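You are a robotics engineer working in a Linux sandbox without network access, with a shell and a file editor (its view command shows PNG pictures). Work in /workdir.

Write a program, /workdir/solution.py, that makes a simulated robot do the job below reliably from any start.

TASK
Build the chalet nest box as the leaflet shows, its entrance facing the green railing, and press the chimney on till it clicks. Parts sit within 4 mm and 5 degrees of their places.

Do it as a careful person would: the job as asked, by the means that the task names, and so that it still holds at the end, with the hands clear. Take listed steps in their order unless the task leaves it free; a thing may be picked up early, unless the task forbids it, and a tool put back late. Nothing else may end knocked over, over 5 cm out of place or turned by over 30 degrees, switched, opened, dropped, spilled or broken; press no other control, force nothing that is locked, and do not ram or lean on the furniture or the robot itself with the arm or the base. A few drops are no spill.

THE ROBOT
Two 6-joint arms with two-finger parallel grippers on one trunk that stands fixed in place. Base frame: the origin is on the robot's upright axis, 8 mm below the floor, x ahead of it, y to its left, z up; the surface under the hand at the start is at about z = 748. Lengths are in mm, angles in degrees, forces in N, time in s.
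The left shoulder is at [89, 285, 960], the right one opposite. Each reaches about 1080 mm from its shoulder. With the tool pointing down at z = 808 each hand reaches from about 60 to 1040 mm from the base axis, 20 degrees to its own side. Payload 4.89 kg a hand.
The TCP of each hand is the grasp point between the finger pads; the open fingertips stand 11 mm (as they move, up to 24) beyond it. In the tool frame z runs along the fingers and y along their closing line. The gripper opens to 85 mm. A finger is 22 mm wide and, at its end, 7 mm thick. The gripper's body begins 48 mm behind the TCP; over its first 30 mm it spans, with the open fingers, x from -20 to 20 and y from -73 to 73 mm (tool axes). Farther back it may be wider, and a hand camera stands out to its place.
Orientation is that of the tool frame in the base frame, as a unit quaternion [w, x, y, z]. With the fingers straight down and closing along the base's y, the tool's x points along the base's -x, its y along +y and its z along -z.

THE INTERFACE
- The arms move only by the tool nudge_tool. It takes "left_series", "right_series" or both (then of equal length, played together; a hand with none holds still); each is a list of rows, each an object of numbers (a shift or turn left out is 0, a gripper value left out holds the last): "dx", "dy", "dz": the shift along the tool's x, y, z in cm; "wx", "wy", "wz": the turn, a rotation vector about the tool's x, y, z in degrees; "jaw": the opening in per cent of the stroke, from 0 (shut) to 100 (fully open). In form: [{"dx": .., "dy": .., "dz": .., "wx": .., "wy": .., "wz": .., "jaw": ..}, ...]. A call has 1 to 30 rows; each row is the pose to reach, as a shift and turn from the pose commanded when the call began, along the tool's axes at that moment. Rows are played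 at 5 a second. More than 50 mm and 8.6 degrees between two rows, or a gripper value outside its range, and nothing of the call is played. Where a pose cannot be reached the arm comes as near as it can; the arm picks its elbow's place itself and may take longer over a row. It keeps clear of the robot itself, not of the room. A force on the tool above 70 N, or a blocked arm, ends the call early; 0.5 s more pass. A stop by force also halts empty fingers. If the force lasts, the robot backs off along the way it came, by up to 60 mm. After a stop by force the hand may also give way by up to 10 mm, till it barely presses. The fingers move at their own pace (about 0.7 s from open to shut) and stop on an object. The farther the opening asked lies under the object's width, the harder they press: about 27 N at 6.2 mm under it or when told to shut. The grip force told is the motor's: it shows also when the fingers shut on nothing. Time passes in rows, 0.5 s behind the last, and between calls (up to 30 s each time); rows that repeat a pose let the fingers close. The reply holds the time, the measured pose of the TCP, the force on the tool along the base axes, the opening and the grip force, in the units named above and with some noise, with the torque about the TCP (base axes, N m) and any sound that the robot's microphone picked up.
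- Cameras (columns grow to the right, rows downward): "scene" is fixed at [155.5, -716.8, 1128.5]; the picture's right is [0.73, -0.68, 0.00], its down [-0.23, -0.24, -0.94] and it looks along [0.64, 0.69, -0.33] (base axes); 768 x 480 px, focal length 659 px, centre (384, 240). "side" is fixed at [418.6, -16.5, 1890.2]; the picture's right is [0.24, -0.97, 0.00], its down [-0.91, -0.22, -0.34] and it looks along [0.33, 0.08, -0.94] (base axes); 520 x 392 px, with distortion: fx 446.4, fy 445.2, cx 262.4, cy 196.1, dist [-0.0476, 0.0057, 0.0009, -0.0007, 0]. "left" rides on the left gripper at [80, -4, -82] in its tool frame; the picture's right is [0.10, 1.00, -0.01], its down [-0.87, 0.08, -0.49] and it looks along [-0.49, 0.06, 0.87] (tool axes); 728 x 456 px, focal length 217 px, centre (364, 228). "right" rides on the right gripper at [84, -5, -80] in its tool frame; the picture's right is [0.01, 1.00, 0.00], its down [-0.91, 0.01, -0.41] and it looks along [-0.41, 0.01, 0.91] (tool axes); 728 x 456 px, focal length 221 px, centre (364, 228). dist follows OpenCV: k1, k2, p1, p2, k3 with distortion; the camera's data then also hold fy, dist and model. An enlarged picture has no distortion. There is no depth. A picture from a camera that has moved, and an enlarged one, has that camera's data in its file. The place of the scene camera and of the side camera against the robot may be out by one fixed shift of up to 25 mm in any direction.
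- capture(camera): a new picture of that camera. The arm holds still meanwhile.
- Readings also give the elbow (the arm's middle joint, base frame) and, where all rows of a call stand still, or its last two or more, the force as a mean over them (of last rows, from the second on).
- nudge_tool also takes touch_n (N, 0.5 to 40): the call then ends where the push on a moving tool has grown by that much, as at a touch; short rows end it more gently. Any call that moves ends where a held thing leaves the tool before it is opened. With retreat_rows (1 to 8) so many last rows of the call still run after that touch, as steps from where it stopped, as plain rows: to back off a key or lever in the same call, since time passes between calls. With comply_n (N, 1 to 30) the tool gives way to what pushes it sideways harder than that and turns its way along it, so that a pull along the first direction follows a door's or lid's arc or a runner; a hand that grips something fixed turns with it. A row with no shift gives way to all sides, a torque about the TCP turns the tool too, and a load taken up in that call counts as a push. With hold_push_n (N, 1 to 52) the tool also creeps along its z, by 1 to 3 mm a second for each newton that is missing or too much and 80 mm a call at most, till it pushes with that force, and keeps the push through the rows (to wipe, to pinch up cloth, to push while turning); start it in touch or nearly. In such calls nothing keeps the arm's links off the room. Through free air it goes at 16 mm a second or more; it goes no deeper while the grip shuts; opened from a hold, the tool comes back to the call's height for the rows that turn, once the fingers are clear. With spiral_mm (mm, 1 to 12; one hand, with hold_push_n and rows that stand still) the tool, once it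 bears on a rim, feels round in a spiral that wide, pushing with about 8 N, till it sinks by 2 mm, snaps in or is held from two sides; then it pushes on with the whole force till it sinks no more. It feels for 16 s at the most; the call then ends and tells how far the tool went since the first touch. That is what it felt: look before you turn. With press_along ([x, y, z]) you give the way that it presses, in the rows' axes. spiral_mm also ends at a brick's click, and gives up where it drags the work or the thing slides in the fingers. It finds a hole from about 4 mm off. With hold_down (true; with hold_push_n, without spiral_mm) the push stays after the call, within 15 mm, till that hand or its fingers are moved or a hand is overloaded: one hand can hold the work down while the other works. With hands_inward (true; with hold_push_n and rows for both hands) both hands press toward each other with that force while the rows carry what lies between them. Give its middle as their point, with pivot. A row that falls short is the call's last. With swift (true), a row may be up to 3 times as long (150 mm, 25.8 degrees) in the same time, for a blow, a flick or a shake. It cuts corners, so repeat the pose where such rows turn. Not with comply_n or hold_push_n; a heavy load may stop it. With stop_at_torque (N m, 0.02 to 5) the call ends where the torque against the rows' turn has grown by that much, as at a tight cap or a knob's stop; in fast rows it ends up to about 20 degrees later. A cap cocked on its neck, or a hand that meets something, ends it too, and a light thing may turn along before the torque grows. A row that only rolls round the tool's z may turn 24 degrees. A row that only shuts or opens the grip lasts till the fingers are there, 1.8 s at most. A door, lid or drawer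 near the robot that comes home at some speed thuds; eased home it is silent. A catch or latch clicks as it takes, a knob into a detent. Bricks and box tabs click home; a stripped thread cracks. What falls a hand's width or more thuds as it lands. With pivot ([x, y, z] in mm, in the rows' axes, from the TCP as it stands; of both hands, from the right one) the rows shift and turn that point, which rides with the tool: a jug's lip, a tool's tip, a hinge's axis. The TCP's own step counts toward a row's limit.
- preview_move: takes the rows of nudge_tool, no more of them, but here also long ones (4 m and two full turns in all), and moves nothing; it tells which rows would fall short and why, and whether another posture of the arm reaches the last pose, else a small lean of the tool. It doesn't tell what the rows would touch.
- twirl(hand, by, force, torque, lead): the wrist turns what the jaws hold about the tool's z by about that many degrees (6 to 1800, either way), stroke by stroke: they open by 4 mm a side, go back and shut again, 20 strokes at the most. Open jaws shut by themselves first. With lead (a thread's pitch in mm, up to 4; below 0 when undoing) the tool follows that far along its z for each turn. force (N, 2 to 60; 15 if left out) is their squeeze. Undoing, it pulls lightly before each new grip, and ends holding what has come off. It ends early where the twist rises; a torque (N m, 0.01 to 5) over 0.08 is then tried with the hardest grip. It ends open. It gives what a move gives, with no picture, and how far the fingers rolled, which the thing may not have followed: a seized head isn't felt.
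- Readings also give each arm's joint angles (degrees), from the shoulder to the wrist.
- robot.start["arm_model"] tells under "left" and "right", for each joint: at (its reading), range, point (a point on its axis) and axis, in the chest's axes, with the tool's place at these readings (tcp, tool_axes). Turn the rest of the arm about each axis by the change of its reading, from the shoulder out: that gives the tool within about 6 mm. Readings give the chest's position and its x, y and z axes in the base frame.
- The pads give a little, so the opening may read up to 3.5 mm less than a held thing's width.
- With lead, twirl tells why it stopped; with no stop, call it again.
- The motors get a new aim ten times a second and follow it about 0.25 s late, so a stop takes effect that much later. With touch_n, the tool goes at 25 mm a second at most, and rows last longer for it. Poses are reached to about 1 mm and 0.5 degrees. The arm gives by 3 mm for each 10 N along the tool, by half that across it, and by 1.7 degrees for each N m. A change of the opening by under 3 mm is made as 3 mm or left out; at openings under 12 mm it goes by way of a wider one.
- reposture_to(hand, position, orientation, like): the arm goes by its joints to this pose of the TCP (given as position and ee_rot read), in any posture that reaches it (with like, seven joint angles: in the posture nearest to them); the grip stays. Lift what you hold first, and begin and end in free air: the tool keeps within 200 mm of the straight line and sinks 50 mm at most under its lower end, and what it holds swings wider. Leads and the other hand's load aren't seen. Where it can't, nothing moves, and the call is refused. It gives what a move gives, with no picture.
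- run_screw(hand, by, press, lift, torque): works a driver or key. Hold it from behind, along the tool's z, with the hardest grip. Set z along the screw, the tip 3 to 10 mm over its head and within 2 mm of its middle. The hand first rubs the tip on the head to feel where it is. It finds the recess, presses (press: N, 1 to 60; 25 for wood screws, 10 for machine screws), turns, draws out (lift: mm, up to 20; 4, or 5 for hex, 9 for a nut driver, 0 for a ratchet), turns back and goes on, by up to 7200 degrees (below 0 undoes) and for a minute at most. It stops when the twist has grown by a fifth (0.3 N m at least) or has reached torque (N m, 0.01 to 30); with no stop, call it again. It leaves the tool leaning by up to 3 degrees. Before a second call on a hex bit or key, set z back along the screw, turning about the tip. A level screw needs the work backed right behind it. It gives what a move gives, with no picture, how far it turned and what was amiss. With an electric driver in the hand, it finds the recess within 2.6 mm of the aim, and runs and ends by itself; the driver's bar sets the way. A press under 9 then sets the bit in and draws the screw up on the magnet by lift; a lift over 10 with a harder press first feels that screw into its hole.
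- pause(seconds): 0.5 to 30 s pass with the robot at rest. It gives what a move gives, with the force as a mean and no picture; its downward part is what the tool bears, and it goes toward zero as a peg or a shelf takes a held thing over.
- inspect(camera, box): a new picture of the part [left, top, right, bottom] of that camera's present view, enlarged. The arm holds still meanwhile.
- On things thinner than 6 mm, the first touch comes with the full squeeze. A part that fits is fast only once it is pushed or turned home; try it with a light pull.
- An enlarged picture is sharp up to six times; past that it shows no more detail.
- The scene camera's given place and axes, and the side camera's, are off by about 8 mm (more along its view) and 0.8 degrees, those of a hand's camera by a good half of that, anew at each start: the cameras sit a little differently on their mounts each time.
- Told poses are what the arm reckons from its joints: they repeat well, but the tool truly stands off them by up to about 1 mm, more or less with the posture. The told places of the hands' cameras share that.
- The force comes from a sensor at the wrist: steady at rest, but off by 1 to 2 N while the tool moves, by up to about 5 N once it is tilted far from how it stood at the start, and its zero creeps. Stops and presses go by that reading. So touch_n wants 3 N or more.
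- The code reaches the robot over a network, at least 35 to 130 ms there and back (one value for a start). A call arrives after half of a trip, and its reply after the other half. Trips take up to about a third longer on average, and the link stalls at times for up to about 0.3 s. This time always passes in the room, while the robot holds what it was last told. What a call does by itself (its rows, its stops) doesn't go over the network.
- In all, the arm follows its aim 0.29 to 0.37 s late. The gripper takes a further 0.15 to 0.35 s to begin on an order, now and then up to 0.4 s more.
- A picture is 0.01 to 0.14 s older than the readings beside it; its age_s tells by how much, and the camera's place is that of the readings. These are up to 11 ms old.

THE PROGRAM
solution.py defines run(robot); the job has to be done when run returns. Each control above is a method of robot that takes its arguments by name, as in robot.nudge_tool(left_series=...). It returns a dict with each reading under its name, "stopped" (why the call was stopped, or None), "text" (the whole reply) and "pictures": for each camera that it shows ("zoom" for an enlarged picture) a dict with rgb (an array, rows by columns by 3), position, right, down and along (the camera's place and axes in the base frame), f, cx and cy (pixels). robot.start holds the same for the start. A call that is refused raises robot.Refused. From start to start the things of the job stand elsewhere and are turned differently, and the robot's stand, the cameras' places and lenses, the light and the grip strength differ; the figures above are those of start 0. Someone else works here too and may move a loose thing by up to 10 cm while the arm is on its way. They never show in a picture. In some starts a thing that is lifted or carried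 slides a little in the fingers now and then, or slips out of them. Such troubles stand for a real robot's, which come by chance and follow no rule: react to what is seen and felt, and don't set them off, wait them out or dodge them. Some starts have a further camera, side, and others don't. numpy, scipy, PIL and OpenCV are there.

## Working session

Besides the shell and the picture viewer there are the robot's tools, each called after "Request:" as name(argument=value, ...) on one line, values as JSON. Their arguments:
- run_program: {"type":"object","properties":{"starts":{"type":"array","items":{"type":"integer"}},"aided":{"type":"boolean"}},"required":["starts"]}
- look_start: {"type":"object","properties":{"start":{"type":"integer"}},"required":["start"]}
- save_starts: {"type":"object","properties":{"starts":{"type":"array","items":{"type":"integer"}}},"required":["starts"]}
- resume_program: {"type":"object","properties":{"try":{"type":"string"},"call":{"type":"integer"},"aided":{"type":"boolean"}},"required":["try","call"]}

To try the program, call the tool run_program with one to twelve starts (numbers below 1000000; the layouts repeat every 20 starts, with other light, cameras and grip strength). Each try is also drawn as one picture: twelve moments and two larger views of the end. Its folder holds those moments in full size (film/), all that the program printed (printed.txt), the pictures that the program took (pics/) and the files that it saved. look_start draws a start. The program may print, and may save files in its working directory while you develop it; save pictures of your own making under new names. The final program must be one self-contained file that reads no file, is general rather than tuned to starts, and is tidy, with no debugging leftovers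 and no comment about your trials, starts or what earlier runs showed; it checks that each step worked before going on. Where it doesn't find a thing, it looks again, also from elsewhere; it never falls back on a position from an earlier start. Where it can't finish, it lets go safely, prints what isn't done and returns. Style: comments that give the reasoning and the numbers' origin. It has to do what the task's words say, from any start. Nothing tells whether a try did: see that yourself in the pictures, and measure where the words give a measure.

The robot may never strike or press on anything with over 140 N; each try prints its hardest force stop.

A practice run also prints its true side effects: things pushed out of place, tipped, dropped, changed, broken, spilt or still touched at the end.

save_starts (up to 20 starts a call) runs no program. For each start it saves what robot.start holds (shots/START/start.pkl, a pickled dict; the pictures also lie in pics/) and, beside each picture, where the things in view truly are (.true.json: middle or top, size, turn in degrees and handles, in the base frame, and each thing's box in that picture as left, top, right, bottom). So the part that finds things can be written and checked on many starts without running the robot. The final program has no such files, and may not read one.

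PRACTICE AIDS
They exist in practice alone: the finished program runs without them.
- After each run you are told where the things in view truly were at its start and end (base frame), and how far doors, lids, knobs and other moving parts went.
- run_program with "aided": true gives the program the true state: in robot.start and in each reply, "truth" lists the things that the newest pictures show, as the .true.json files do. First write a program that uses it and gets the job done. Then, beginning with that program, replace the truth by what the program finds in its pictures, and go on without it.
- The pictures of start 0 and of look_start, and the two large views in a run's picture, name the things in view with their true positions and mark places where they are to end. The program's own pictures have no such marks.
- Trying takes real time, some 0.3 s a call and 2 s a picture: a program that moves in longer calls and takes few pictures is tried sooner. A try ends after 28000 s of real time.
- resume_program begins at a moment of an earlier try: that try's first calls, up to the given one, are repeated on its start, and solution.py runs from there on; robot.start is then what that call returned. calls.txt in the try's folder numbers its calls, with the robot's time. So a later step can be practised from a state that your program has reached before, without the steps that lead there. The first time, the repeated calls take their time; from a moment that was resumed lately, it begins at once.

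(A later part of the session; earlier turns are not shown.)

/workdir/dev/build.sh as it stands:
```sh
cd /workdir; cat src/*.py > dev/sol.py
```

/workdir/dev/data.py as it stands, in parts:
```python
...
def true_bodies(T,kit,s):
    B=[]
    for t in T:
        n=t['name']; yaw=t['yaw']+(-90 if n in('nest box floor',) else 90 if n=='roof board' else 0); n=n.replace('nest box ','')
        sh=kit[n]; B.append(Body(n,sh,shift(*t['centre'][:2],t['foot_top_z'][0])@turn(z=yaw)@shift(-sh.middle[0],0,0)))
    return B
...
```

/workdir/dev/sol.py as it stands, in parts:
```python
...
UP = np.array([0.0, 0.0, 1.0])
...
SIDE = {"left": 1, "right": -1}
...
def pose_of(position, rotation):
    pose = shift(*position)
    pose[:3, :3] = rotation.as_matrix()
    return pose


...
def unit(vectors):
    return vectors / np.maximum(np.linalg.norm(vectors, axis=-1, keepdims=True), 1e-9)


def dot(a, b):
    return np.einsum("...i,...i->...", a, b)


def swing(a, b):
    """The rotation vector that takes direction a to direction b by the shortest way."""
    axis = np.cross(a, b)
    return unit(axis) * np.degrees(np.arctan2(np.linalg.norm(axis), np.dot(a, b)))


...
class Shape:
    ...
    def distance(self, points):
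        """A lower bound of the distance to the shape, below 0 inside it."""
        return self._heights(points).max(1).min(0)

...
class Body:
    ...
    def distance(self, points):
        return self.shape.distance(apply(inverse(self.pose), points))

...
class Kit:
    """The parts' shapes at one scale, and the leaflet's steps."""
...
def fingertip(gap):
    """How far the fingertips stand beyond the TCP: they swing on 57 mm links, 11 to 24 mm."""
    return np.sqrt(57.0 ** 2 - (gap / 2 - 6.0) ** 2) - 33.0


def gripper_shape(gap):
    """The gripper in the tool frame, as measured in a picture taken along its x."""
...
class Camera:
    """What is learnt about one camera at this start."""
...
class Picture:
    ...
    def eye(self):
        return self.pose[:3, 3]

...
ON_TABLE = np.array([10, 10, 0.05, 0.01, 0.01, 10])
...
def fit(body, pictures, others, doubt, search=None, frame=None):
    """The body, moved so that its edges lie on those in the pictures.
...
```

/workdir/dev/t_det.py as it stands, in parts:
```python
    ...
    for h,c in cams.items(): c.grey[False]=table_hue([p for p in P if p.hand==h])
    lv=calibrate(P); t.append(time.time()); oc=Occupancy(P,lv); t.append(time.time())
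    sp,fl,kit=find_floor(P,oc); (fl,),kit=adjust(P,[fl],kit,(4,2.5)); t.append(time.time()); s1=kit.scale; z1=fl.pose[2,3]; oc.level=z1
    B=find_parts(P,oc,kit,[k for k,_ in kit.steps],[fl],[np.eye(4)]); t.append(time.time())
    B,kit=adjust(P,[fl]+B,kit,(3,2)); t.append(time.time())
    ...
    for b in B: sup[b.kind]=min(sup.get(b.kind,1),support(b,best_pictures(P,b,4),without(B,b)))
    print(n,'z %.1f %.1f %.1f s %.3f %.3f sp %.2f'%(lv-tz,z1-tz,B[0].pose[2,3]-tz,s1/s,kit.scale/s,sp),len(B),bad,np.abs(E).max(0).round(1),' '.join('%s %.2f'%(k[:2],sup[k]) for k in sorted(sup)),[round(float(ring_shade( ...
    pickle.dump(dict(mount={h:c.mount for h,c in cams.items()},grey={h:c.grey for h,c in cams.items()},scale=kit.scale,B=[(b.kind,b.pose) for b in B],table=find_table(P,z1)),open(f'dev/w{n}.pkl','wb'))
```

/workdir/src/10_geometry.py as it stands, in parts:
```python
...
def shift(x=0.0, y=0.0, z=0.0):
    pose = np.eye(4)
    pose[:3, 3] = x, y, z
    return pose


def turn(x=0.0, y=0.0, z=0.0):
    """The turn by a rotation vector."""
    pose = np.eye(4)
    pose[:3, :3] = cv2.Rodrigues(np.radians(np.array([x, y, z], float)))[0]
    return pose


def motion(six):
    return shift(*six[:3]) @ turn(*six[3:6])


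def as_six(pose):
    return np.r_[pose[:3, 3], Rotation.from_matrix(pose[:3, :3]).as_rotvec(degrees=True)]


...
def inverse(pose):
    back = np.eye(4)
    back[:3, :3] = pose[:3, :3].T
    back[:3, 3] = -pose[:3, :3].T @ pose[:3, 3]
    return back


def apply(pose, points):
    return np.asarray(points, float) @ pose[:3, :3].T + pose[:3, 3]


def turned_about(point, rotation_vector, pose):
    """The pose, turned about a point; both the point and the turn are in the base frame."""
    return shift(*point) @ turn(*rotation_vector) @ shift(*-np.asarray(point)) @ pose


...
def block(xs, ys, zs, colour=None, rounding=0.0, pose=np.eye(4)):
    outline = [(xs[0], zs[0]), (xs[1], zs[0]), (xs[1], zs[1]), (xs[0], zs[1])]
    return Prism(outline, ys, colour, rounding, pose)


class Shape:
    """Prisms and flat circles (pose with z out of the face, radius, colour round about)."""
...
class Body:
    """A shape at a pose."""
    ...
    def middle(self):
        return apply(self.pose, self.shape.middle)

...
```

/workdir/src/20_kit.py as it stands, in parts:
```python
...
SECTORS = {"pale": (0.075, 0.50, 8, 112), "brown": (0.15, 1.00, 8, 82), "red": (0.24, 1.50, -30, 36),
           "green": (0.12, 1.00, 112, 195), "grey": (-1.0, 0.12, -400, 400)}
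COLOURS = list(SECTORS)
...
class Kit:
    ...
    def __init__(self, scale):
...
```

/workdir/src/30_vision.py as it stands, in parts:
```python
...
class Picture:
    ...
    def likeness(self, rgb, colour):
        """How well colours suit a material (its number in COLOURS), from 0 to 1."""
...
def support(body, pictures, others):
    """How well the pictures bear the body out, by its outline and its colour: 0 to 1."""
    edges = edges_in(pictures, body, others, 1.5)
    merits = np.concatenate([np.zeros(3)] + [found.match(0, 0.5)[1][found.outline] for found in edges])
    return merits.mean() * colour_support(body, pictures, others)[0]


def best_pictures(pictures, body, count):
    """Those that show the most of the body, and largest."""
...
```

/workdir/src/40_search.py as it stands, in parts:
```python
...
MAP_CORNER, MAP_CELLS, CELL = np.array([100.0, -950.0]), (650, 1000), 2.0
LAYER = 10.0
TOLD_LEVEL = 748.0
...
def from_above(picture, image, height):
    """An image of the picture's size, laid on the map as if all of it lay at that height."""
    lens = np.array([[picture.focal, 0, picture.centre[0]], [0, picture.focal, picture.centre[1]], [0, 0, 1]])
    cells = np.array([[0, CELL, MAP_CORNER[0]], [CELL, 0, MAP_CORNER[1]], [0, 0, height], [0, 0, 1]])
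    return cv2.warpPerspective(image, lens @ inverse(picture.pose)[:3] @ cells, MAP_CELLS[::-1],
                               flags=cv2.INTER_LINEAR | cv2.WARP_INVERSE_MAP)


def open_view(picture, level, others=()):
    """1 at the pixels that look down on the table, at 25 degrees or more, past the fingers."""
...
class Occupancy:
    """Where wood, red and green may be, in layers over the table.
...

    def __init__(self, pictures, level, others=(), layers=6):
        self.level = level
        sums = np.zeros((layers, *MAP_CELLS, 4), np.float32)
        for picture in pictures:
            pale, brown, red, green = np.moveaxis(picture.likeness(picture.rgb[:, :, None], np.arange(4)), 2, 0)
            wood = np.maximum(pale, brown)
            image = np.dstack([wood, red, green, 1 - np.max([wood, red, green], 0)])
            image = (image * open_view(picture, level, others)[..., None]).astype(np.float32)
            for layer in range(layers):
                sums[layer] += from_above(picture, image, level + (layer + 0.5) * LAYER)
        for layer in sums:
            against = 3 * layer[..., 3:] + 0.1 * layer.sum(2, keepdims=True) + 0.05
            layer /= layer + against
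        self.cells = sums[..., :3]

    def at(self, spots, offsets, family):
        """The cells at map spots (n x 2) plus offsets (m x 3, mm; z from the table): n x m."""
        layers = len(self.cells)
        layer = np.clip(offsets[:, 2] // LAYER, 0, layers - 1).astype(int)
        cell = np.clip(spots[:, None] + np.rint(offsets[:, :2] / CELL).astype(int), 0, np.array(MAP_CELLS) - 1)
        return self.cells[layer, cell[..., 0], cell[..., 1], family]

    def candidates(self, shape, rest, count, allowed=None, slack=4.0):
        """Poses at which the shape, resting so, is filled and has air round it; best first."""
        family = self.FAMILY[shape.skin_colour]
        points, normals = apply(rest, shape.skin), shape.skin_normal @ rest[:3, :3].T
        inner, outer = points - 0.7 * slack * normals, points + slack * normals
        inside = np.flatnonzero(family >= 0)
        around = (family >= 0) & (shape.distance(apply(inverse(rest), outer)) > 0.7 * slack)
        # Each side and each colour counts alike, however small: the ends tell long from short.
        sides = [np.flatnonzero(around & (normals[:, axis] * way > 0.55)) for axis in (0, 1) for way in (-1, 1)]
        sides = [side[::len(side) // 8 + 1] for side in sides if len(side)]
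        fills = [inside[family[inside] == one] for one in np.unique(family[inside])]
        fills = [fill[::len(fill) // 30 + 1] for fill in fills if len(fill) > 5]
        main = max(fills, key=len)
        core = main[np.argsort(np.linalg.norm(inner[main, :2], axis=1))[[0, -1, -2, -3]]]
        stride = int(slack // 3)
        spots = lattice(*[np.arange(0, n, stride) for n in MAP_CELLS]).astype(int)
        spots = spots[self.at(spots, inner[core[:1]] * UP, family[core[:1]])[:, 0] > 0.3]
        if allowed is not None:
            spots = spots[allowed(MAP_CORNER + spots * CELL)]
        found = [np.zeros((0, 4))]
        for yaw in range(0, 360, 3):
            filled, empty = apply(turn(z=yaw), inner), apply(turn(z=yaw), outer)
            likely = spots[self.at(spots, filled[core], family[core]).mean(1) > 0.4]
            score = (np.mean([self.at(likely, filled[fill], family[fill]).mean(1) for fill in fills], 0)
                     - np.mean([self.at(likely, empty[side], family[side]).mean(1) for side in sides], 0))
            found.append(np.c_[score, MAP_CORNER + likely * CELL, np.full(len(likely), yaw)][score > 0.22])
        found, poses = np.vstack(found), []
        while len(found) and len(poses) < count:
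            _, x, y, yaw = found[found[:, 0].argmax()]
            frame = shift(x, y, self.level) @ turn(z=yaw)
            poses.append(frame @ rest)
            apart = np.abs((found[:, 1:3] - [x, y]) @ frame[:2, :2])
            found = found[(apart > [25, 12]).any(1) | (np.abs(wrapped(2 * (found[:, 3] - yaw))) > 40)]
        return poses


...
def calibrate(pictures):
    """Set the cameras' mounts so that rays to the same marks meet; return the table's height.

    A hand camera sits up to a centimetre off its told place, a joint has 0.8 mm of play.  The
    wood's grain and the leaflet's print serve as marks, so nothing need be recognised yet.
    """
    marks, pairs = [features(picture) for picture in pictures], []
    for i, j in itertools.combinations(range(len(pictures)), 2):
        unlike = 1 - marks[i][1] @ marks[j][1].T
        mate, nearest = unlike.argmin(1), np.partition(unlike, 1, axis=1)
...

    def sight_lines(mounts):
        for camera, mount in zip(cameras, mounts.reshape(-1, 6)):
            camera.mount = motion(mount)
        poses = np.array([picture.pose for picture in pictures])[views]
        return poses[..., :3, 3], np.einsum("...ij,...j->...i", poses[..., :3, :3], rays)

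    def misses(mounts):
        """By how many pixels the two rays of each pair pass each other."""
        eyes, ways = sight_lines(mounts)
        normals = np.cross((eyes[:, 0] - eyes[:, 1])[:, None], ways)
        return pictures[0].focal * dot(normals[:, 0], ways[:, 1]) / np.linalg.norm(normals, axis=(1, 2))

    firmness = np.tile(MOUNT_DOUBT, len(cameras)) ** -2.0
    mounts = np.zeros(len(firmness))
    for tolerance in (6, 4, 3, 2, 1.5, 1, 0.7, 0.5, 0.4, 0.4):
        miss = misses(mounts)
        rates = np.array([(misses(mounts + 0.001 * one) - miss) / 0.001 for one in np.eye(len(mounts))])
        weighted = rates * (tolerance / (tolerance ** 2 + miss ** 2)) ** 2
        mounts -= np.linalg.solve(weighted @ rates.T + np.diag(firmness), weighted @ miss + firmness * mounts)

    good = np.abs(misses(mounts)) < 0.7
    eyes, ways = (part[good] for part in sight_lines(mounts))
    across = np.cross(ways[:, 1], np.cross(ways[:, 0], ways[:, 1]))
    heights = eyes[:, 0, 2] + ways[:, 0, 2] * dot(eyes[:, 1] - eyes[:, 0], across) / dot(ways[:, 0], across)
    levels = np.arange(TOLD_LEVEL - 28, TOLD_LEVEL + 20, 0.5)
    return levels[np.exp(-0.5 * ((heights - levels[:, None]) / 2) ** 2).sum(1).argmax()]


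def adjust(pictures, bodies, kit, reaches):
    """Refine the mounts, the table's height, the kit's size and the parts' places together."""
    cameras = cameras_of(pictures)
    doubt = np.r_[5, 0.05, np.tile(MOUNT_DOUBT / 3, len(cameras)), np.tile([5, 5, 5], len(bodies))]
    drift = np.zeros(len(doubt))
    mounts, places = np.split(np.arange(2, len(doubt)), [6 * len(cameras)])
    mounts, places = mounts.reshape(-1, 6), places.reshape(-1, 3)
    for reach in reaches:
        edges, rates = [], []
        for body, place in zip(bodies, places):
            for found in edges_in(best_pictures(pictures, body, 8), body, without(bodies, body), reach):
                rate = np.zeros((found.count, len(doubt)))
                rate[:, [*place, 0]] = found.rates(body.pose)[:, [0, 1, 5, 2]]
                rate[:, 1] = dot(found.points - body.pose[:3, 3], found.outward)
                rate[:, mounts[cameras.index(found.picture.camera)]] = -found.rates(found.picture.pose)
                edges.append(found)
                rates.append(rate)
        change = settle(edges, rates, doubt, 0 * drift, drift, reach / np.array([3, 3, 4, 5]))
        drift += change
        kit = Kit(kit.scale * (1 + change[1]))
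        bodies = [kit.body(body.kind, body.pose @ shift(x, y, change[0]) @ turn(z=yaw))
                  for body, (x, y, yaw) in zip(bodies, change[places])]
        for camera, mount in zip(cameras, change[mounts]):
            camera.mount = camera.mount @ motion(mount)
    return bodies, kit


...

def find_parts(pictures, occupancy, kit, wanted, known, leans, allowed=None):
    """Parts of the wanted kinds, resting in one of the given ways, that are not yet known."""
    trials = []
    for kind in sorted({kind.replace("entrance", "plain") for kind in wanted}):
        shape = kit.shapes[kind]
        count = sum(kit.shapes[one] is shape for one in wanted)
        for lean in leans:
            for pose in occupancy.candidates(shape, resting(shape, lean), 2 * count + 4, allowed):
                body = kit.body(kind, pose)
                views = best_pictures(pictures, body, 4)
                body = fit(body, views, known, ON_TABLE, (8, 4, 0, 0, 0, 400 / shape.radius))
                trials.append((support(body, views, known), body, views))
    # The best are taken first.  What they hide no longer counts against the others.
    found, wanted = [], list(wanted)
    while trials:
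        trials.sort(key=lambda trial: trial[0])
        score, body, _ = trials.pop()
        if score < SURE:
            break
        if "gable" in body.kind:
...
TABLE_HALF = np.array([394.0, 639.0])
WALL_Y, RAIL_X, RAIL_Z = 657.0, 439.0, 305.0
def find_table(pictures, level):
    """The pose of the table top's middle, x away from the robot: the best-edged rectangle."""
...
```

View /workdir/v/a.png

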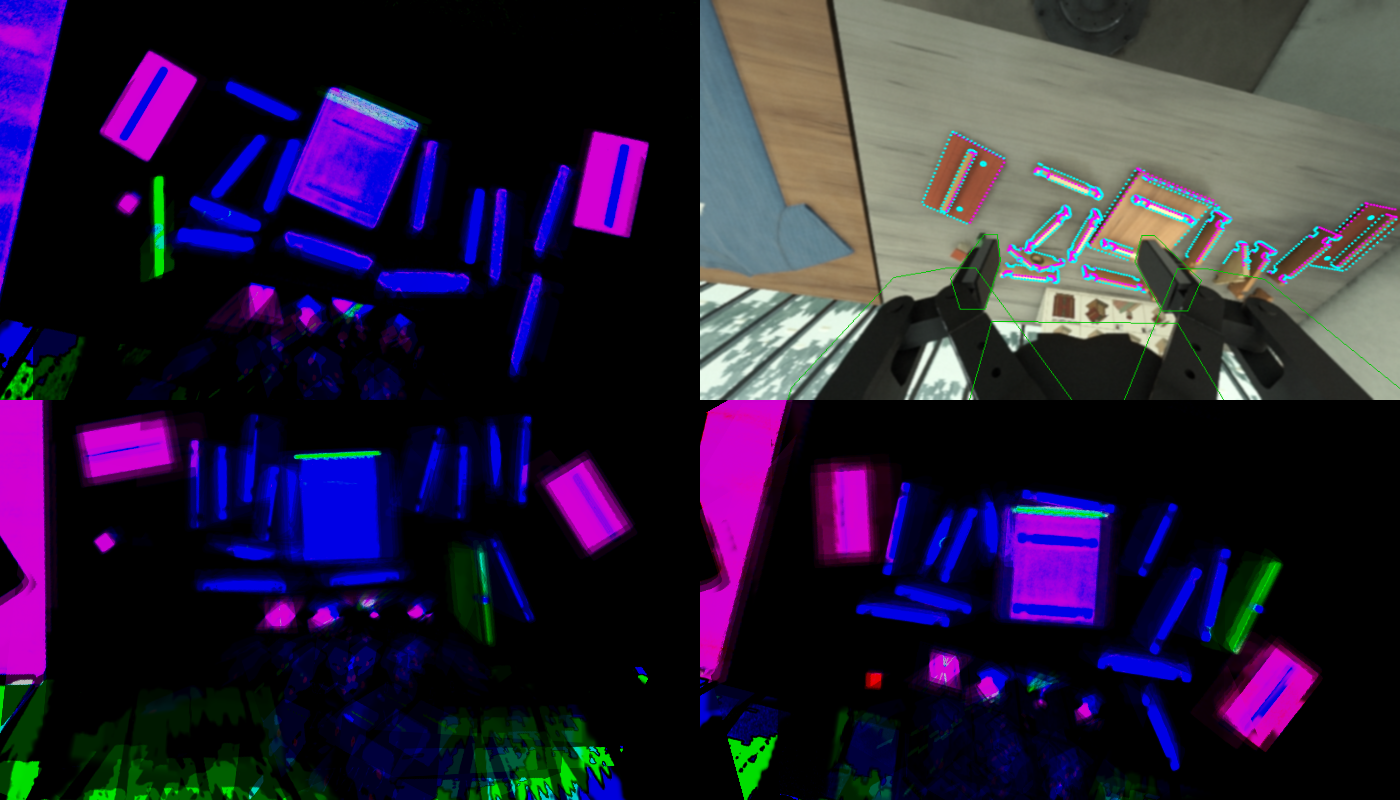

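```bash
cd /workdir && python - <<'E'
s=open('/workdir/src/40_search.py').read()
a=s.index("\n    good = np.abs(misses"); b=s.index("def adjust(")
s=s[:a]+'''    misses(mounts)


def table_level(pictures):
    """The height at which the grain of the bare table, seen from all sides, falls together."""
    grains = []
    for picture in pictures:
        logs = np.log(picture.rgb.mean(2) + 10)
        grain = np.clip(logs - cv2.GaussianBlur(logs, (0, 0), 4), -0.05, 0.05)
        bare = cv2.erode(picture.likeness(cv2.blur(picture.rgb, (3, 3)), COLOURS.index("grey")), np.ones((9, 9)))
        grains.append((grain * bare * open_view(picture, TOLD_LEVEL)).astype(np.float32))

    def agreement(level):
        return np.square(sum(from_above(picture, grain, level) for picture, grain in zip(pictures, grains))).sum()

    rough = max(TOLD_LEVEL + np.arange(-30, 25, 3), key=agreement)
    return max(rough + np.arange(-2, 2.1, 0.5), key=agreement)


'''+s[b:]
s=s.replace("meet; return the table's height.","meet.")
a=s.index("    def sight_lines"); b=s.index("        normals = np.cross((eyes")
s=s[:a]+'''    def misses(mounts):
        """Set the mounts, and tell by how many pixels the two rays of each pair pass each other."""
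        for camera, mount in zip(cameras, mounts.reshape(-1, 6)):
            camera.mount = motion(mount)
        poses = np.array([picture.pose for picture in pictures])[views]
        eyes, ways = poses[..., :3, 3], np.einsum("...ij,...j->...i", poses[..., :3, :3], rays)
'''+s[b:]
s=s.replace('''        layers = len(self.cells)
        layer = np.clip(offsets[:, 2] // LAYER, 0, layers - 1).astype(int)
        cell = np.clip(spots[:, None] + np.rint(offsets[:, :2] / CELL).astype(int), 0, np.array(MAP_CELLS) - 1)
        return self.cells[layer, cell[..., 0], cell[..., 1], family]
''','''        strides = np.array(self.cells.strides) // self.cells.itemsize
        layer = np.clip(offsets[:, 2] // LAYER, 0, len(self.cells) - 1)
        steps = np.c_[layer, np.rint(offsets[:, :2] / CELL), family].astype(int)
        return self.cells.take((spots @ strides[1:3])[:, None] + steps @ strides, mode="clip")
''').replace("self.cells = sums[..., :3]","self.cells = sums[..., :3].copy()")
s=s.replace('''def candidates(self, shape, rest, count, allowed=None, slack=4.0):''','''def candidates(self, shape, rest, count, slack=4.0):''')
s=s.replace('''        if allowed is not None:
            spots = spots[allowed(MAP_CORNER + spots * CELL)]
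''','''        on_table = (MAP_CORNER + spots * CELL - self.table[:2, 3]) @ self.table[:2, :2]
        spots = spots[(np.abs(on_table) < TABLE_HALF).all(1)]
''')
s=s.replace('''    def __init__(self, pictures, level, others=(), layers=6):
        self.level = level
''','''    def __init__(self, pictures, table, others=(), layers=6):
        self.table, level = table, table[2, 3]
''').replace("shift(x, y, self.level)","shift(x, y, self.table[2, 3])")
s=s.replace("known, leans, allowed=None):","known, leans):")
s=s.replace('''        count = sum(kit.shapes[one] is shape for one in wanted)
''','').replace("2 * count + 4, allowed):\n                body = kit.body(kind, pose)\n                views = best_pictures(pictures, body, 4)\n                body = fit(body, views, known, ON_TABLE, (8, 4, 0, 0, 0, 400 / shape.radius))\n                trials.append((support(body, views, known), body, views))",
"""20):
                views = best_pictures(pictures, kit.body(kind, pose), 4)
                for yaw in (0, 180) if kind == "roof board" else (0,):
                    body = kit.body(kind, turned_about(apply(pose, shape.middle), yaw * UP, pose))
                    body = fit(body, views, known, ON_TABLE, (8, 4, 0, 0, 0, 400 / shape.radius))
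                    trials.append((support(body, views, known), body, views))""")
s+='''def find_furniture(pictures, table):
    """What the arms have to keep off.  The leaflet leans on its stand behind the table's middle."""
    sheet = Shape([block((0, 280), (-195, 195), (-3, 0), "paper", pose=turn(y=-60))])
    leaflet = Body("leaflet", sheet, table @ shift(195, 15), margin=3)
    leaflet = fit(leaflet, pictures, [], ON_TABLE, (50, 50, 0, 0, 0, 6))
    room = Shape([block((-900, 900), (WALL_Y, WALL_Y + 300), (-100, 2000)),
                  block((RAIL_X, RAIL_X + 300), (-2000, 2000), (-100, RAIL_Z))], visible=False)
    top = Shape([block((-TABLE_HALF[0], TABLE_HALF[0]), (-2000, TABLE_HALF[1]), (-300, 0))], visible=False)
    return [leaflet, Body("wall and rail", room, table), Body("table", top, table)]


'''
open('/workdir/src/40_search.py','w').write(s)
s=open('/workdir/src/20_kit.py').read()
s=s.replace('"grey": (-1.0, 0.12, -400, 400)}','"grey": (-1.0, 0.12, -400, 400), "paper": (-1.0, 0.25, -400, 400)}')
open('/workdir/src/20_kit.py','w').write(s)
s=open('/workdir/dev/t_det.py').read()
s=s.replace("lv=calibrate(P); t.append(time.time()); oc=Occupancy(P,lv)","calibrate(P); lv=table_level(P); t.append(time.time()); tab=find_table(P,lv); fu=find_furniture(P,tab); oc=Occupancy(P,tab,fu[:1])").replace("oc.level=z1","tab[2,3]=z1").replace("[fl],[np.eye(4)]","[fl,fu[0]],[np.eye(4)]").replace("table=find_table(P,z1)","table=tab").replace("np.diff(t).round(),","np.diff(t).round(),as_six(inverse(tab)@fu[0].pose)[[0,1,5]].round(),round(support(fu[0],P,[]),2),")
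open('/workdir/dev/t_det.py','w').write(s)
E
export OMP_NUM_THREADS=1; sh dev/build.sh; python dev/t_det.py 0 2 & python dev/t_det.py 1 2; wait
```

```text
0 z -0.5 -0.4 -0.6 s 1.003 1.001 sp 0.41 16 ['plain gable'] [1.5 1.4 0.5] ch 0.51 en 0.69 fl 0.59 lo 0.72 ri 0.71 ro 0.77 sh 0.55 [0.67] [3. 4. 1. 7. 1.] [198.  19.   0.] 0.0
19 z -1.0 -1.9 -1.8 s 1.001 1.000 sp 0.51 16 ['long log'] [1.8 1.8 0.6] ch 0.62 en 0.74 fl 0.58 lo 0.79 pl 0.63 ri 0.88 ro 0.80 sh 0.77 [0.47, 1.0] [3. 4. 1. 7. 1.] [207.   2.  -0.] 0.0
1 z -2.5 -2.0 -0.2 s 1.000 1.001 sp 0.56 16 ['short log'] [1.2 0.6 0.6] ch 0.43 en 0.73 fl 0.61 lo 0.76 pl 0.73 ri 0.80 ro 0.80 sh 0.67 [0.63, 0.98] [3. 4. 1. 7. 1.] [210.   6.   1.] 0.0
2 z 0.0 1.1 -0.9 s 1.004 1.001 sp 0.57 15 ['entrance gable', 'plain gable'] [1.1 1.2 0.4] ch 0.65 fl 0.59 lo 0.80 ri 0.84 ro 0.79 sh 0.71 [] [3. 4. 1. 8. 1.] [199. -31.  -3.] 0.0
28 z 1.0 -0.9 0.3 s 0.999 1.000 sp 0.56 17 [] [1.2 1.3 1.3] ch 0.57 en 0.77 fl 0.62 lo 0.77 pl 0.78 ri 0.73 ro 0.85 sh 0.53 [0.57, 0.99] [2. 4. 1. 7. 1.] [208.  17.  -3.] 0.0
3 z -0.5 0.5 0.1 s 1.003 1.002 sp 0.40 15 ['entrance gable'] [0.7 1.3 0.5] fl 0.58 lo 0.64 pl 0.77 ri 0.80 ro 0.82 sh 0.65 [1.0] [2. 4. 1. 6. 1.] [205.  54.   0.] 0.0Traceback (most recent call last):
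  File "/workdir/dev/t_det.py", line 4, in <module>
    n,cams,P=load_run(d); P=P[:14]; T=truth(n%20); s=true_scale(T); TB=true_bodies(T,make_kit(s),s); t=[time.time()]; tz=TB[0].pose[2,3]
             ~~~~~~~~^^^
  File "/workdir/dev/data.py", line 35, in load_run
    if n>19: q=json.load(open(f'{d}/pics/00{5 if h=="left" else 6}_{h}.json'))['position']; q0=json.load(open(f'{d}/pics/00{2 if h=="left" else 3}_{h}.json'))['position']; sg=SIDE[h]; oy=sg*(q[0]-700); ox=sg*(q[1]-q0[1]+oy); pos=p.told[:3,3]+[ox,-oy,1090-q0[2]]
                         ~~~~^^^^^^^^^^^^^^^^^^^^^^^^^^^^^^^^^^^^^^^^^^^^^^^^
FileNotFoundError: [Errno 2] No such file or directory: 'runs/005_start29/pics/005_left.json'
numpy/_core/fromnumeric.py:3860: RuntimeWarning: Mean of empty slice.
  return _methods._mean(a, axis=axis, dtype=dtype,
numpy/_core/_methods.py:144: RuntimeWarning: invalid value encountered in scalar divide
  ret = ret.dtype.type(ret / rcount)
Traceback (most recent call last):
  File "/workdir/dev/t_det.py", line 17, in <module>
    print(n,'z %.1f %.1f %.1f s %.3f %.3f sp %.2f'%(lv-tz,z1-tz,B[0].pose[2,3]-tz,s1/s,kit.scale/s,sp),len(B),bad,np.abs(E).max(0).round(1),' '.join('%s %.2f'%(k[:2],sup[k]) for k in sorted(sup)),[round(float(ring_shade(b,best_pictures(P,b,10),without(B,b),s) or -1),2) for b in B if 'gable' in b.kind],np.diff(t).round(),as_six(inverse(tab)@fu[0].pose)[[0,1,5]].round(),round(support(fu[0],P,[]),2),flush=True)
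                                                                                                                  ~~~~~~~~~~~~~^^^
ValueError: zero-size array to reduction operation maximum which has no identity
```

```bash
cd /workdir && cat > src/50_arms.py <<'E'
# ======================================================================================
# The arms: what they reach, the room they take up, and how they are moved
# ======================================================================================

STROKE = 85.0
MOST_STRETCH = 808.0    # of 817 mm with a straight elbow: 17 degrees of bend are left
MOST_ROLL = 168.0       # the last joint ends at 175 degrees


def hand_spheres(gap):
    """Spheres (x, y, z, radius) round the fingers, knuckles, body and camera, in the tool frame."""
    inner, tip = gap / 2, fingertip(gap)
    half = [(way * (11.5 - radius), inner + radius, tip - back, radius) for way in (-1, 0, 1)
            for back, radius in ((3, 3.7), (11, 4.2), (20, 5), (30, 6))]
    half += [(0, inner + 16, tip - 52, 18), (0, 55, -70, 19), (0, 20, -68, 19)]
    middle = [(0, 0, -120, 42), (0, 0, -160, 42), (0, 0, -200, 45), (55, -4, -105, 15), (92, -4, -95, 28)]
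    return np.vstack([half, np.array(half) * [1, -1, 1, 1], middle])


class Arm:
    """One arm.  Its geometry takes single tool poses as well as arrays of them."""

    def __init__(self, robot, hand):
        self.robot, self.hand, self.side = robot, hand, SIDE[hand]
        self.camera = Camera()
        model = robot.start["arm_model"][hand]
        self.base = np.add(robot.start["chest position"], model["point"][0])
        self.reading = robot.start
        self.aim = self.pose    # the pose last commanded, from which rows are counted
        self.held = None        # a body whose pose is given in the tool frame

    # The links' lengths and offsets below are those between the joint axes of the arm model.

    def _wrist(self, poses):
        """The wrist's centre from the base, the axis of shoulder and elbow, and the fifth axis."""
        wrist = poses[..., :3, 3] - 242 * poses[..., :3, 2] - self.base
        away = np.maximum(np.hypot(wrist[..., 0], wrist[..., 1]), 135)
        azimuth = np.arctan2(wrist[..., 1], wrist[..., 0]) + self.side * np.arcsin(134 / away)
        across = np.stack([-np.sin(azimuth), np.cos(azimuth), 0 * azimuth], -1)
        return wrist, self.side * across, unit(np.cross(poses[..., :3, 2], across))

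    def stretch(self, poses):
        """The distance that upper arm and forearm have to span."""
        wrist, outward, fifth = self._wrist(poses)
        return np.linalg.norm(wrist - 100 * fifth + 134 * outward, axis=-1)

    def roll(self, poses):
        fifth = self._wrist(poses)[2]
        return np.degrees(np.arctan2(dot(fifth, poses[..., :3, 1]), -dot(fifth, poses[..., :3, 0])))

    def reaches(self, poses):
        return (self.stretch(poses) < MOST_STRETCH) & (np.abs(self.roll(poses)) < MOST_ROLL)

    def posed(self, position, pointing, roll):
        """The tool's pose from where it points and the angle of the last joint."""
        pose = shift(*position) @ turn(*swing(-UP, pointing)) @ turn(y=180)
        return pose @ turn(z=roll - self.roll(pose))

    def spheres(self, poses, gap):
        """Centres (poses x spheres x 3) and radii of spheres round hand, wrist and forearm."""
        hand = hand_spheres(gap)
        wrist, outward, fifth = self._wrist(poses)
        knee = wrist - 100 * fifth
        end = knee + 134 * outward
        span = np.linalg.norm(end, axis=-1, keepdims=True)
        along = np.minimum((span ** 2 + 425 ** 2 - 392 ** 2) / (2 * span), 425)
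        elbow = (along * end + np.sqrt(425 ** 2 - along ** 2) * np.cross(end, self.side * outward)) / span
        links = [wrist, knee] + [end + share * (elbow - end) for share in np.linspace(0, 1, 6)]
        centres = hand[:, :3] @ poses[:, :3, :3].transpose(0, 2, 1) + poses[:, None, :3, 3]
        return (np.concatenate([centres, np.stack(links, 1) + self.base], 1),
                np.r_[hand[:, 3], 68, 68, 68, 55, 55, 55, 60, 75])

    def clearance(self, poses, gap, obstacles, held=None):
        """The least distance from the obstacles at each of the poses."""
        centres, radii = self.spheres(poses, gap)
        if held is not None:
            points = apply(held.pose, held.shape.edge[::2])
            points = points @ poses[:, :3, :3].transpose(0, 2, 1) + poses[:, None, :3, 3]
            centres, radii = np.concatenate([centres, points], 1), np.r_[radii, np.zeros(points.shape[1])]
        radii = np.broadcast_to(radii, centres.shape[:2])
        gaps = np.full(radii.shape, 60.0)
        for body in obstacles:
            close = np.linalg.norm(centres - body.middle, axis=2) < body.shape.radius + radii + gaps
            gaps[close] = np.minimum(gaps[close], body.distance(centres[close]) - radii[close])
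        return gaps.min(1)

    def as_body(self, smallest=0.0):
        """Cubes round the arm's spheres where it stands, of those from a radius on."""
        centres, radii = self.spheres(self.pose[None], self.gap)
        cubes = [block(*np.c_[centre - radius, centre + radius])
                 for centre, radius in zip(centres[0], radii) if radius >= smallest]
        return Body("arm", Shape(cubes, visible=False), np.eye(4))

    def gripper(self):
        return Body("gripper", gripper_shape(self.gap), self.pose, margin=2.5)

    def way(self, start, goal, step=45.0, angle=8.0):
        """Poses along a straight line, on which the last joint never passes its stop."""
        rolls = self.roll(start), self.roll(goal)
        count = int(np.linalg.norm(goal[:3, 3] - start[:3, 3]) / step) + 1
        while True:
            poses = np.array([self.posed(blend[:, 3], blend[:, 2], roll) for blend, roll in
                              zip(np.linspace(start[:3], goal[:3], count + 1), np.linspace(*rolls, count + 1))])
            turns = Rotation.from_matrix(poses[1:, :3, :3] @ poses[:-1, :3, :3].transpose(0, 2, 1))
            excess = np.degrees(turns.magnitude().max()) / angle
            if excess <= 1:
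                return poses[1:]
            count = int(count * min(excess, 4)) + 1

    @property
    def pose(self):
        turned = Rotation.from_quat(np.roll(self.reading[self.hand + "_ee_rot"], -1))
        return pose_of(self.reading[self.hand + "_position"], turned)

    @property
    def gap(self):
        return self.reading[self.hand + "_finger_gap"]

    @property
    def force(self):
        return np.array(self.reading[self.hand + "_force"])

    def play(self, poses, gap=None, **options):
        """Go through the poses, a row each.  Returns why the arm stopped early, or None."""
        for first in range(0, len(poses), 20):    # 20 rows turn by less than 180 degrees
            rows = []
            for pose in poses[first:first + 20]:
                six = as_six(inverse(self.aim) @ pose) / [10, 10, 10, 1, 1, 1]
                rows.append(dict(zip(("dx", "dy", "dz", "wx", "wy", "wz"), six.tolist())))
                if gap is not None:
                    rows[-1]["jaw"] = float(100 * gap / STROKE)
            self.reading = self.robot.nudge_tool(**{self.hand + "_series": rows}, **options)
            if self.reading["stopped"]:
                self.aim = self.pose
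                return self.reading["stopped"]
            self.aim = pose
        return None

    def go(self, goal, step=45.0, gap=None, **options):
        return self.play(self.way(self.aim, goal, step), gap, **options)

    def grip(self, gap):
        self.play([self.aim], gap)


E
cat > dev/test1.py <<'E'

def down(yaw,tilt=0): return turn(z=yaw)@turn(x=180)@turn(y=tilt)
def run(robot):
    A=Arm(robot,'right'); T=robot.start['truth']; rng=np.random.default_rng(0)
    def rep(tag,goal):
        print(tag,'t %.1f'%A.reading['t'],(A.pose[:3,3]-goal[:3,3]).round(2),as_six(inverse(goal)@A.pose)[3:].round(2),A.force,A.gap,A.reading['stopped'])
    lg=[t for t in T if t['name']=='long log' and t['centre'][1]<50][0]; F=[t for t in T if 'floor' in t['name']][0]; s=lg['size'][0]/180; z0=F['foot_top_z'][0]
    kit=Kit(s); floor=shift(*F['centre'][:2],z0)@turn(z=F['yaw']-90)@shift(-15*s)
    p=shift(*floor[:2,3],z0+120)@down(180); A.go(p,gap=0); rep('go',p)
    for d in [(0,0,0),(0,0,0),(.3,0,0),(.3,0,0),(.3,0,0),(-.3,0,0),(-.3,0,0),(0,.3,0),(0,.3,0),(0,-.3,0),(1,0,0),(-1,0,0),(0,0,-10),(0,0,-10),(0,0,-10),(0,0,10),(0,0,10),(0,0,-20),(0,0,-20)]:
        p=shift(*d)@p; A.go(p); rep(str(d),p)
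    for a in (.2,.2,-.4):
        p=p@turn(z=a); A.go(p); rep('yaw',p)
    for step,n in((5,4),(2,4),(5,10),(1,10)):
        q=shift(z=-30)@p; A.go(q,step=step,touch_n=n); rep('touch %s %s'%(step,n),p)
        if step==2: print(A.reading['text'])
        A.play([A.aim]*3); rep('hold',p)
        A.go(p); rep('back',p); A.aim=A.pose; A.go(p); rep('again',p)
    for g in (30,24,85,0): A.grip(g); rep('grip',p)
    r=robot.inspect(camera='right',box=[0,0,728,456]); print({k:(v.shape if k=='rgb' else v) for k,v in r['pictures']['zoom'].items()})
    print(robot.pause(seconds=.5)['text'])
E
sh dev/build.sh; cat dev/sol.py dev/test1.py > solution.py
```

```text
(no output)
```

Request:
run_program(starts=[0], aided=true)

```text
start 0: the program ran to its end; ended at 58 s after 46 calls; force stops 0; side effects: none; picture: runs/006_start0/film.png
truly, at the start (base frame, mm): nest box floor middle [713.0, 55.0, 773.0], turned -113.0 degrees; long log middle [769.0, 200.0, 767.0], turned -10.0 degrees; long log middle [898.0, 6.0, 767.0], turned -108.0 degrees; short log middle [749.0, -88.0, 767.0], turned -21.0 degrees; short log middle [600.0, -129.0, 767.0], turned -115.0 degrees; long log middle [958.0, 197.0, 767.0], turned -91.0 degrees; long log middle [815.0, 452.0, 767.0], turned 162.0 degrees; short log middle [730.0, -174.0, 767.0], turned -39.0 degrees; short log middle [877.0, -219.0, 767.0], turned -99.0 degrees; long log middle [866.0, 347.0, 767.0], turned -5.0 degrees; long log middle [1037.0, 402.0, 767.0], turned 165.0 degrees; entrance gable middle [826.0, -201.0, 777.0], turned -111.0 degrees; plain gable middle [852.0, 299.0, 777.0], turned -8.0 degrees; ridge beam middle [849.0, -332.0, 770.0], turned 0.0 degrees; roof board middle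 [768.0, 576.0, 759.0], turned 78.0 degrees; roof board middle [609.0, -357.0, 759.0], turned -121.0 degrees
truly, at the end (base frame, mm): nest box floor middle [713.0, 55.0, 773.0], turned -113.0 degrees; long log middle [769.0, 200.0, 767.0], turned -10.0 degrees; long log middle [898.0, 6.0, 767.0], turned -108.0 degrees; short log middle [749.0, -88.0, 767.0], turned -21.0 degrees; short log middle [600.0, -129.0, 767.0], turned -115.0 degrees; long log middle [958.0, 197.0, 767.0], turned -91.0 degrees; long log middle [815.0, 452.0, 767.0], turned 162.0 degrees; short log middle [730.0, -174.0, 767.0], turned -39.0 degrees; short log middle [877.0, -219.0, 767.0], turned -99.0 degrees; long log middle [866.0, 347.0, 767.0], turned -5.0 degrees; long log middle [1037.0, 402.0, 767.0], turned 165.0 degrees; entrance gable middle [826.0, -201.0, 777.0], turned -111.0 degrees; plain gable middle [852.0, 299.0, 777.0], turned -8.0 degrees; ridge beam middle [849.0, -332.0, 770.0], turned 0.0 degrees; roof board middle [768.0, 576.0, 759.0], turned 78.0 degrees; roof board middle [609.0, -357.0, 759.0], turned -121.0 degrees
28   0.76 -21.  ] [-0.11  0.23 -0.23] [-0.5 -0.4  0.7] 0.0 None
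back t 33.5 [ 0.02 -0.24 -0.8 ] [ 0.23 -0.11  0.34] [-0.6 -0.3  0.2] 0.0 None
again t 34.4 [-0.18 -0.24  0.8 ] [-0.46 -0.11 -0.23] [-0.5 -0.2  0.2] 0.0 None
touch 5 10 t 36.6 [ -0.28   0.26 -21.1 ] [-0.46 -0.11 -0.23] [-0.9 -0.7  2.3] 0.0 stopped in row 7 (right hand): the force on the tool changed by as much as was asked; the commanded pose now lies on the row's line, as far along as the tool got
hold t 38.0 [ -0.18   0.36 -21.1 ] [-0.46 -0.11 -0.23] [-0.4 -0.3  0.6] 0.0 None
back t 38.9 [ 0.52  0.26 -0.2 ] [-0.11  0.23 -0.23] [-0.3 -0.1  0.5] 0.0 None
again t 39.8 [-0.38 -0.34 -0.3 ] [ 0.23 -0.11  0.34] [-0.6  0.1  0.4] 0.0 None
touch 1 10 t 46.9 [  0.12  -0.04 -21.1 ] [ 0.23 -0.11  0.34] [-0.5 -0.1  1.5] 0.0 stopped in row 9 (right hand): the force on the tool changed by as much as was asked; the commanded pose now lies on the row's line, as far along as the tool got
hold t 48.2 [  0.12  -0.04 -21.1 ] [ 0.23 -0.11  0.34] [-0.3  0.   0.8] 0.0 None
back t 49.1 [-0.48 -0.34 -0.6 ] [ 0.23 -0.11  0.34] [-0.2  0.5  0.3] 0.0 None
again t 50.0 [-0.18 -0.24  0.6 ] [-0.11  0.34 -0.23] [-0.3  0.1  0.4] 0.0 None
grip t 51.5 [-0.18 -0.24  0.6 ] [-0.11  0.34 -0.23] [-0.1  0.1  0.2] 30.0 None
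grip t 53.1 [-0.18 -0.24  0.6 ] [-0.11  0.34 -0.23] [-0.3  0.1  0.4] 24.0 None
grip t 54.8 [-0.18 -0.24  0.6 ] [-0.11  0.34 -0.23] [-0.3  0.3  0.5] 85.2 None
grip t 56.5 [-0.18 -0.24  0.6 ] [-0.11  0.34 -0.23] [-0.3  0.4  0.4] 0.0 None
{'position': array([642.7,  44. , 899.6]), 'right': array([-0.0125,  0.9999,  0.004 ]), 'down': array([0.9113, 0.0098, 0.4118]), 'along': array([ 0.4117,  0.0087, -0.9113]), 'f': 220.6, 'cx': 364.0, 'cy': 228.0, 'age_s': 0.047, 'rgb': (456, 728, 3)}
t: 57.7
left_position: [666.8, 415.0, 1057.3]
left_ee_rot: [0.0, 0.0, 1.0, 0.0]
left_force: [-0.6, 0.2, 0.3]
left_mean force: [-0.38, 0.04, 0.13]
left_moment: [-0.04, -0.08, 0.0]
left_finger_gap: 85.2
left_grasp_force: 0.0
left_joint angles: [-12.3, 14.5, 0.0, 86.1, 100.6, 90.0, -12.3]
left_elbow: [165.0, 436.0, 1372.0]
right_position: [726.6, 49.3, 818.6]
right_ee_rot: [-0.003, -0.002, 1.0, 0.001]
right_force: [-0.4, 0.1, 0.1]
right_mean force: [-0.36, 0.19, 0.39]
right_moment: [-0.03, -0.06, 0.02]
right_finger_gap: 0.0
right_grasp_force: 21.1
right_joint angles: [25.6, 53.8, 0.0, 58.8, 112.4, 89.8, 25.4]
right_elbow: [366.1, -265.1, 1210.8]
chest position: [-0.0, 0.2, 960.1]
chest axes: [[1.0, 0.0, 0.0], [0.0, 1.0, 0.0], [0.0, 0.0, 1.0]]
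```

```bash
cd /workdir && head -62 runs/006_start0/printed.txt | grep -v '^left_\|^chest'
```

```text
go t 2.2 [0.02 0.76 0.3 ] [ 0.    0.23 -0.23] [-0.1  0.3  0.1] 0.0 None
(0, 0, 0) t 3.1 [-0.08  0.36 -0.5 ] [-0.11  0.11 -0.23] [-0.5 -0.4 -0.2] 0.0 None
(0, 0, 0) t 4.0 [-0.08  0.36 -0.4 ] [-0.11  0.11 -0.23] [-0.1 -0.4  0.5] 0.0 None
(0.3, 0, 0) t 5.0 [-0.38  0.36 -0.4 ] [-0.11  0.11 -0.23] [-0.1 -0.1  0.2] 0.0 None
(0.3, 0, 0) t 5.9 [-0.68  0.36 -0.4 ] [-0.11  0.11 -0.23] [ 0.  -0.5  0.1] 0.0 None
(0.3, 0, 0) t 6.8 [-0.08 -0.44 -0.5 ] [-0.11  0.11 -0.23] [-0.2  0.3  0.4] 0.0 None
(-0.3, 0, 0) t 7.7 [ 0.12 -0.34 -0.5 ] [-0.11  0.11 -0.23] [-0.7  0.   0.4] 0.0 None
(-0.3, 0, 0) t 8.7 [-0.38  0.26 -0.4 ] [-0.11  0.11 -0.23] [-0.3 -0.1  0.5] 0.0 None
(0, 0.3, 0) t 9.6 [-0.38  0.06 -0.3 ] [-0.11  0.11 -0.23] [ 0.  -0.1  0. ] 0.0 None
(0, 0.3, 0) t 10.5 [-0.38 -0.24 -0.3 ] [-0.11  0.11 -0.23] [-0.1 -0.4  0.4] 0.0 None
(0, -0.3, 0) t 11.4 [-0.38  0.06 -0.3 ] [-0.11  0.11 -0.23] [-0.2 -0.2  0.6] 0.0 None
(1, 0, 0) t 12.3 [ 0.22 -0.04 -0.4 ] [-0.11  0.11 -0.23] [-0.2 -0.2  0.3] 0.0 None
(-1, 0, 0) t 13.3 [-0.58  0.16 -0.5 ] [-0.11  0.11 -0.23] [-0.1  0.   0.5] 0.0 None
(0, 0, -10) t 14.2 [-0.38  0.16  0.1 ] [-0.11  0.11 -0.23] [0.  0.1 0.4] 0.0 None
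(0, 0, -10) t 15.1 [-0.18  0.16 -0.1 ] [-0.11  0.11 -0.23] [-0.2  0.   0.5] 0.0 None
(0, 0, -10) t 16.1 [-0.38  0.26  0.2 ] [-0.11  0.11 -0.23] [-0.4  0.2  0.8] 0.0 None
(0, 0, 10) t 17.0 [-0.38  0.36  0.2 ] [-0.11  0.11 -0.23] [-0.1 -0.1  0.1] 0.0 None
(0, 0, 10) t 17.9 [-0.38  0.26 -0.2 ] [-0.11  0.11 -0.23] [-0.3  0.2  0.1] 0.0 None
(0, 0, -20) t 18.8 [-0.28  0.16  0.1 ] [-0.11  0.11 -0.23] [ 0.2 -0.2  0.6] 0.0 None
(0, 0, -20) t 19.8 [-0.08  0.26 -0.7 ] [-0.11  0.11 -0.23] [-0.3 -0.1  0.5] 0.0 None
yaw t 20.7 [ 0.02  0.26 -0.4 ] [-0.11  0.11  0.14] [-0.2  0.1  0.6] 0.0 None
yaw t 21.6 [-0.08  0.26 -0.5 ] [-0.11  0.11 -0.06] [0.3 0.2 0.6] 0.0 None
yaw t 22.6 [-0.08  0.36 -0.5 ] [-0.11  0.11 -0.23] [-0.1  0.1  0.7] 0.0 None
touch 5 4 t 24.6 [ -0.08   0.46 -21.  ] [-0.11  0.11 -0.23] [0.2 0.3 0.7] 0.0 stopped in row 7 (right hand): the force on the tool changed by as much as was asked; the commanded pose now lies on the row's line, as far along as the tool got
hold t 25.9 [ -0.08   0.56 -21.  ] [-0.11  0.11 -0.23] [-0.2  0.   0.8] 0.0 None
back t 26.8 [ 0.02 -0.94 -0.5 ] [ 0.34 -0.23  0.23] [-0.5 -0.2 -0.1] 0.0 None
again t 27.8 [-0.08  0.26  0.8 ] [-0.23  0.23 -0.23] [-0.2 -0.1  0. ] 0.0 None
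touch 2 4 t 31.2 [ -0.28   0.76 -21.1 ] [-0.11  0.23 -0.23] [-0.3 -0.3  1.7] 0.0 stopped in row 14 (right hand): the force on the tool changed by as much as was asked; the commanded pose now lies on the row's line, as far along as the tool got
t: 31.2
right_position: [726.6, 50.3, 796.9]
right_ee_rot: [-0.002, -0.002, 1.0, 0.001]
right_force: [-0.3, -0.3, 1.7]
right_moment: [0.03, 0.0, 0.02]
right_finger_gap: 0.0
right_grasp_force: 22.0
right_joint angles: [25.7, 55.2, 0.0, 59.5, 114.6, 89.8, 25.5]
right_elbow: [371.2, -263.0, 1202.9]
right joints allow a turn about the tool's z of: [150.0, -200.0]
stopped in row 14 (right hand): the force on the tool changed by as much as was asked; the commanded pose now lies on the row's line, as far along as the tool got
hold t 32.5 [ -0.28   0.76 -21.  ] [-0.11  0.23 -0.23] [-0.5 -0.4  0.7] 0.0 None
back t 33.5 [ 0.02 -0.24 -0.8 ] [ 0.23 -0.11  0.34] [-0.6 -0.3  0.2] 0.0 None
again t 34.4 [-0.18 -0.24  0.8 ] [-0.46 -0.11 -0.23] [-0.5 -0.2  0.2] 0.0 None
touch 5 10 t 36.6 [ -0.28   0.26 -21.1 ] [-0.46 -0.11 -0.23] [-0.9 -0.7  2.3] 0.0 stopped in row 7 (right hand): the force on the tool changed by as much as was asked; the commanded pose now lies on the row's line, as far along as the tool got
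hold t 38.0 [ -0.18   0.36 -21.1 ] [-0.46 -0.11 -0.23] [-0.4 -0.3  0.6] 0.0 None
back t 38.9 [ 0.52  0.26 -0.2 ] [-0.11  0.23 -0.23] [-0.3 -0.1  0.5] 0.0 None
again t 39.8 [-0.38 -0.34 -0.3 ] [ 0.23 -0.11  0.34] [-0.6  0.1  0.4] 0.0 None
touch 1 10 t 46.9 [  0.12  -0.04 -21.1 ] [ 0.23 -0.11  0.34] [-0.5 -0.1  1.5] 0.0 stopped in row 9 (right hand): the force on the tool changed by as much as was asked; the commanded pose now lies on the row's line, as far along as the tool got
hold t 48.2 [  0.12  -0.04 -21.1 ] [ 0.23 -0.11  0.34] [-0.3  0.   0.8] 0.0 None
back t 49.1 [-0.48 -0.34 -0.6 ] [ 0.23 -0.11  0.34] [-0.2  0.5  0.3] 0.0 None
again t 50.0 [-0.18 -0.24  0.6 ] [-0.11  0.34 -0.23] [-0.3  0.1  0.4] 0.0 None
grip t 51.5 [-0.18 -0.24  0.6 ] [-0.11  0.34 -0.23] [-0.1  0.1  0.2] 30.0 None
grip t 53.1 [-0.18 -0.24  0.6 ] [-0.11  0.34 -0.23] [-0.3  0.1  0.4] 24.0 None
```

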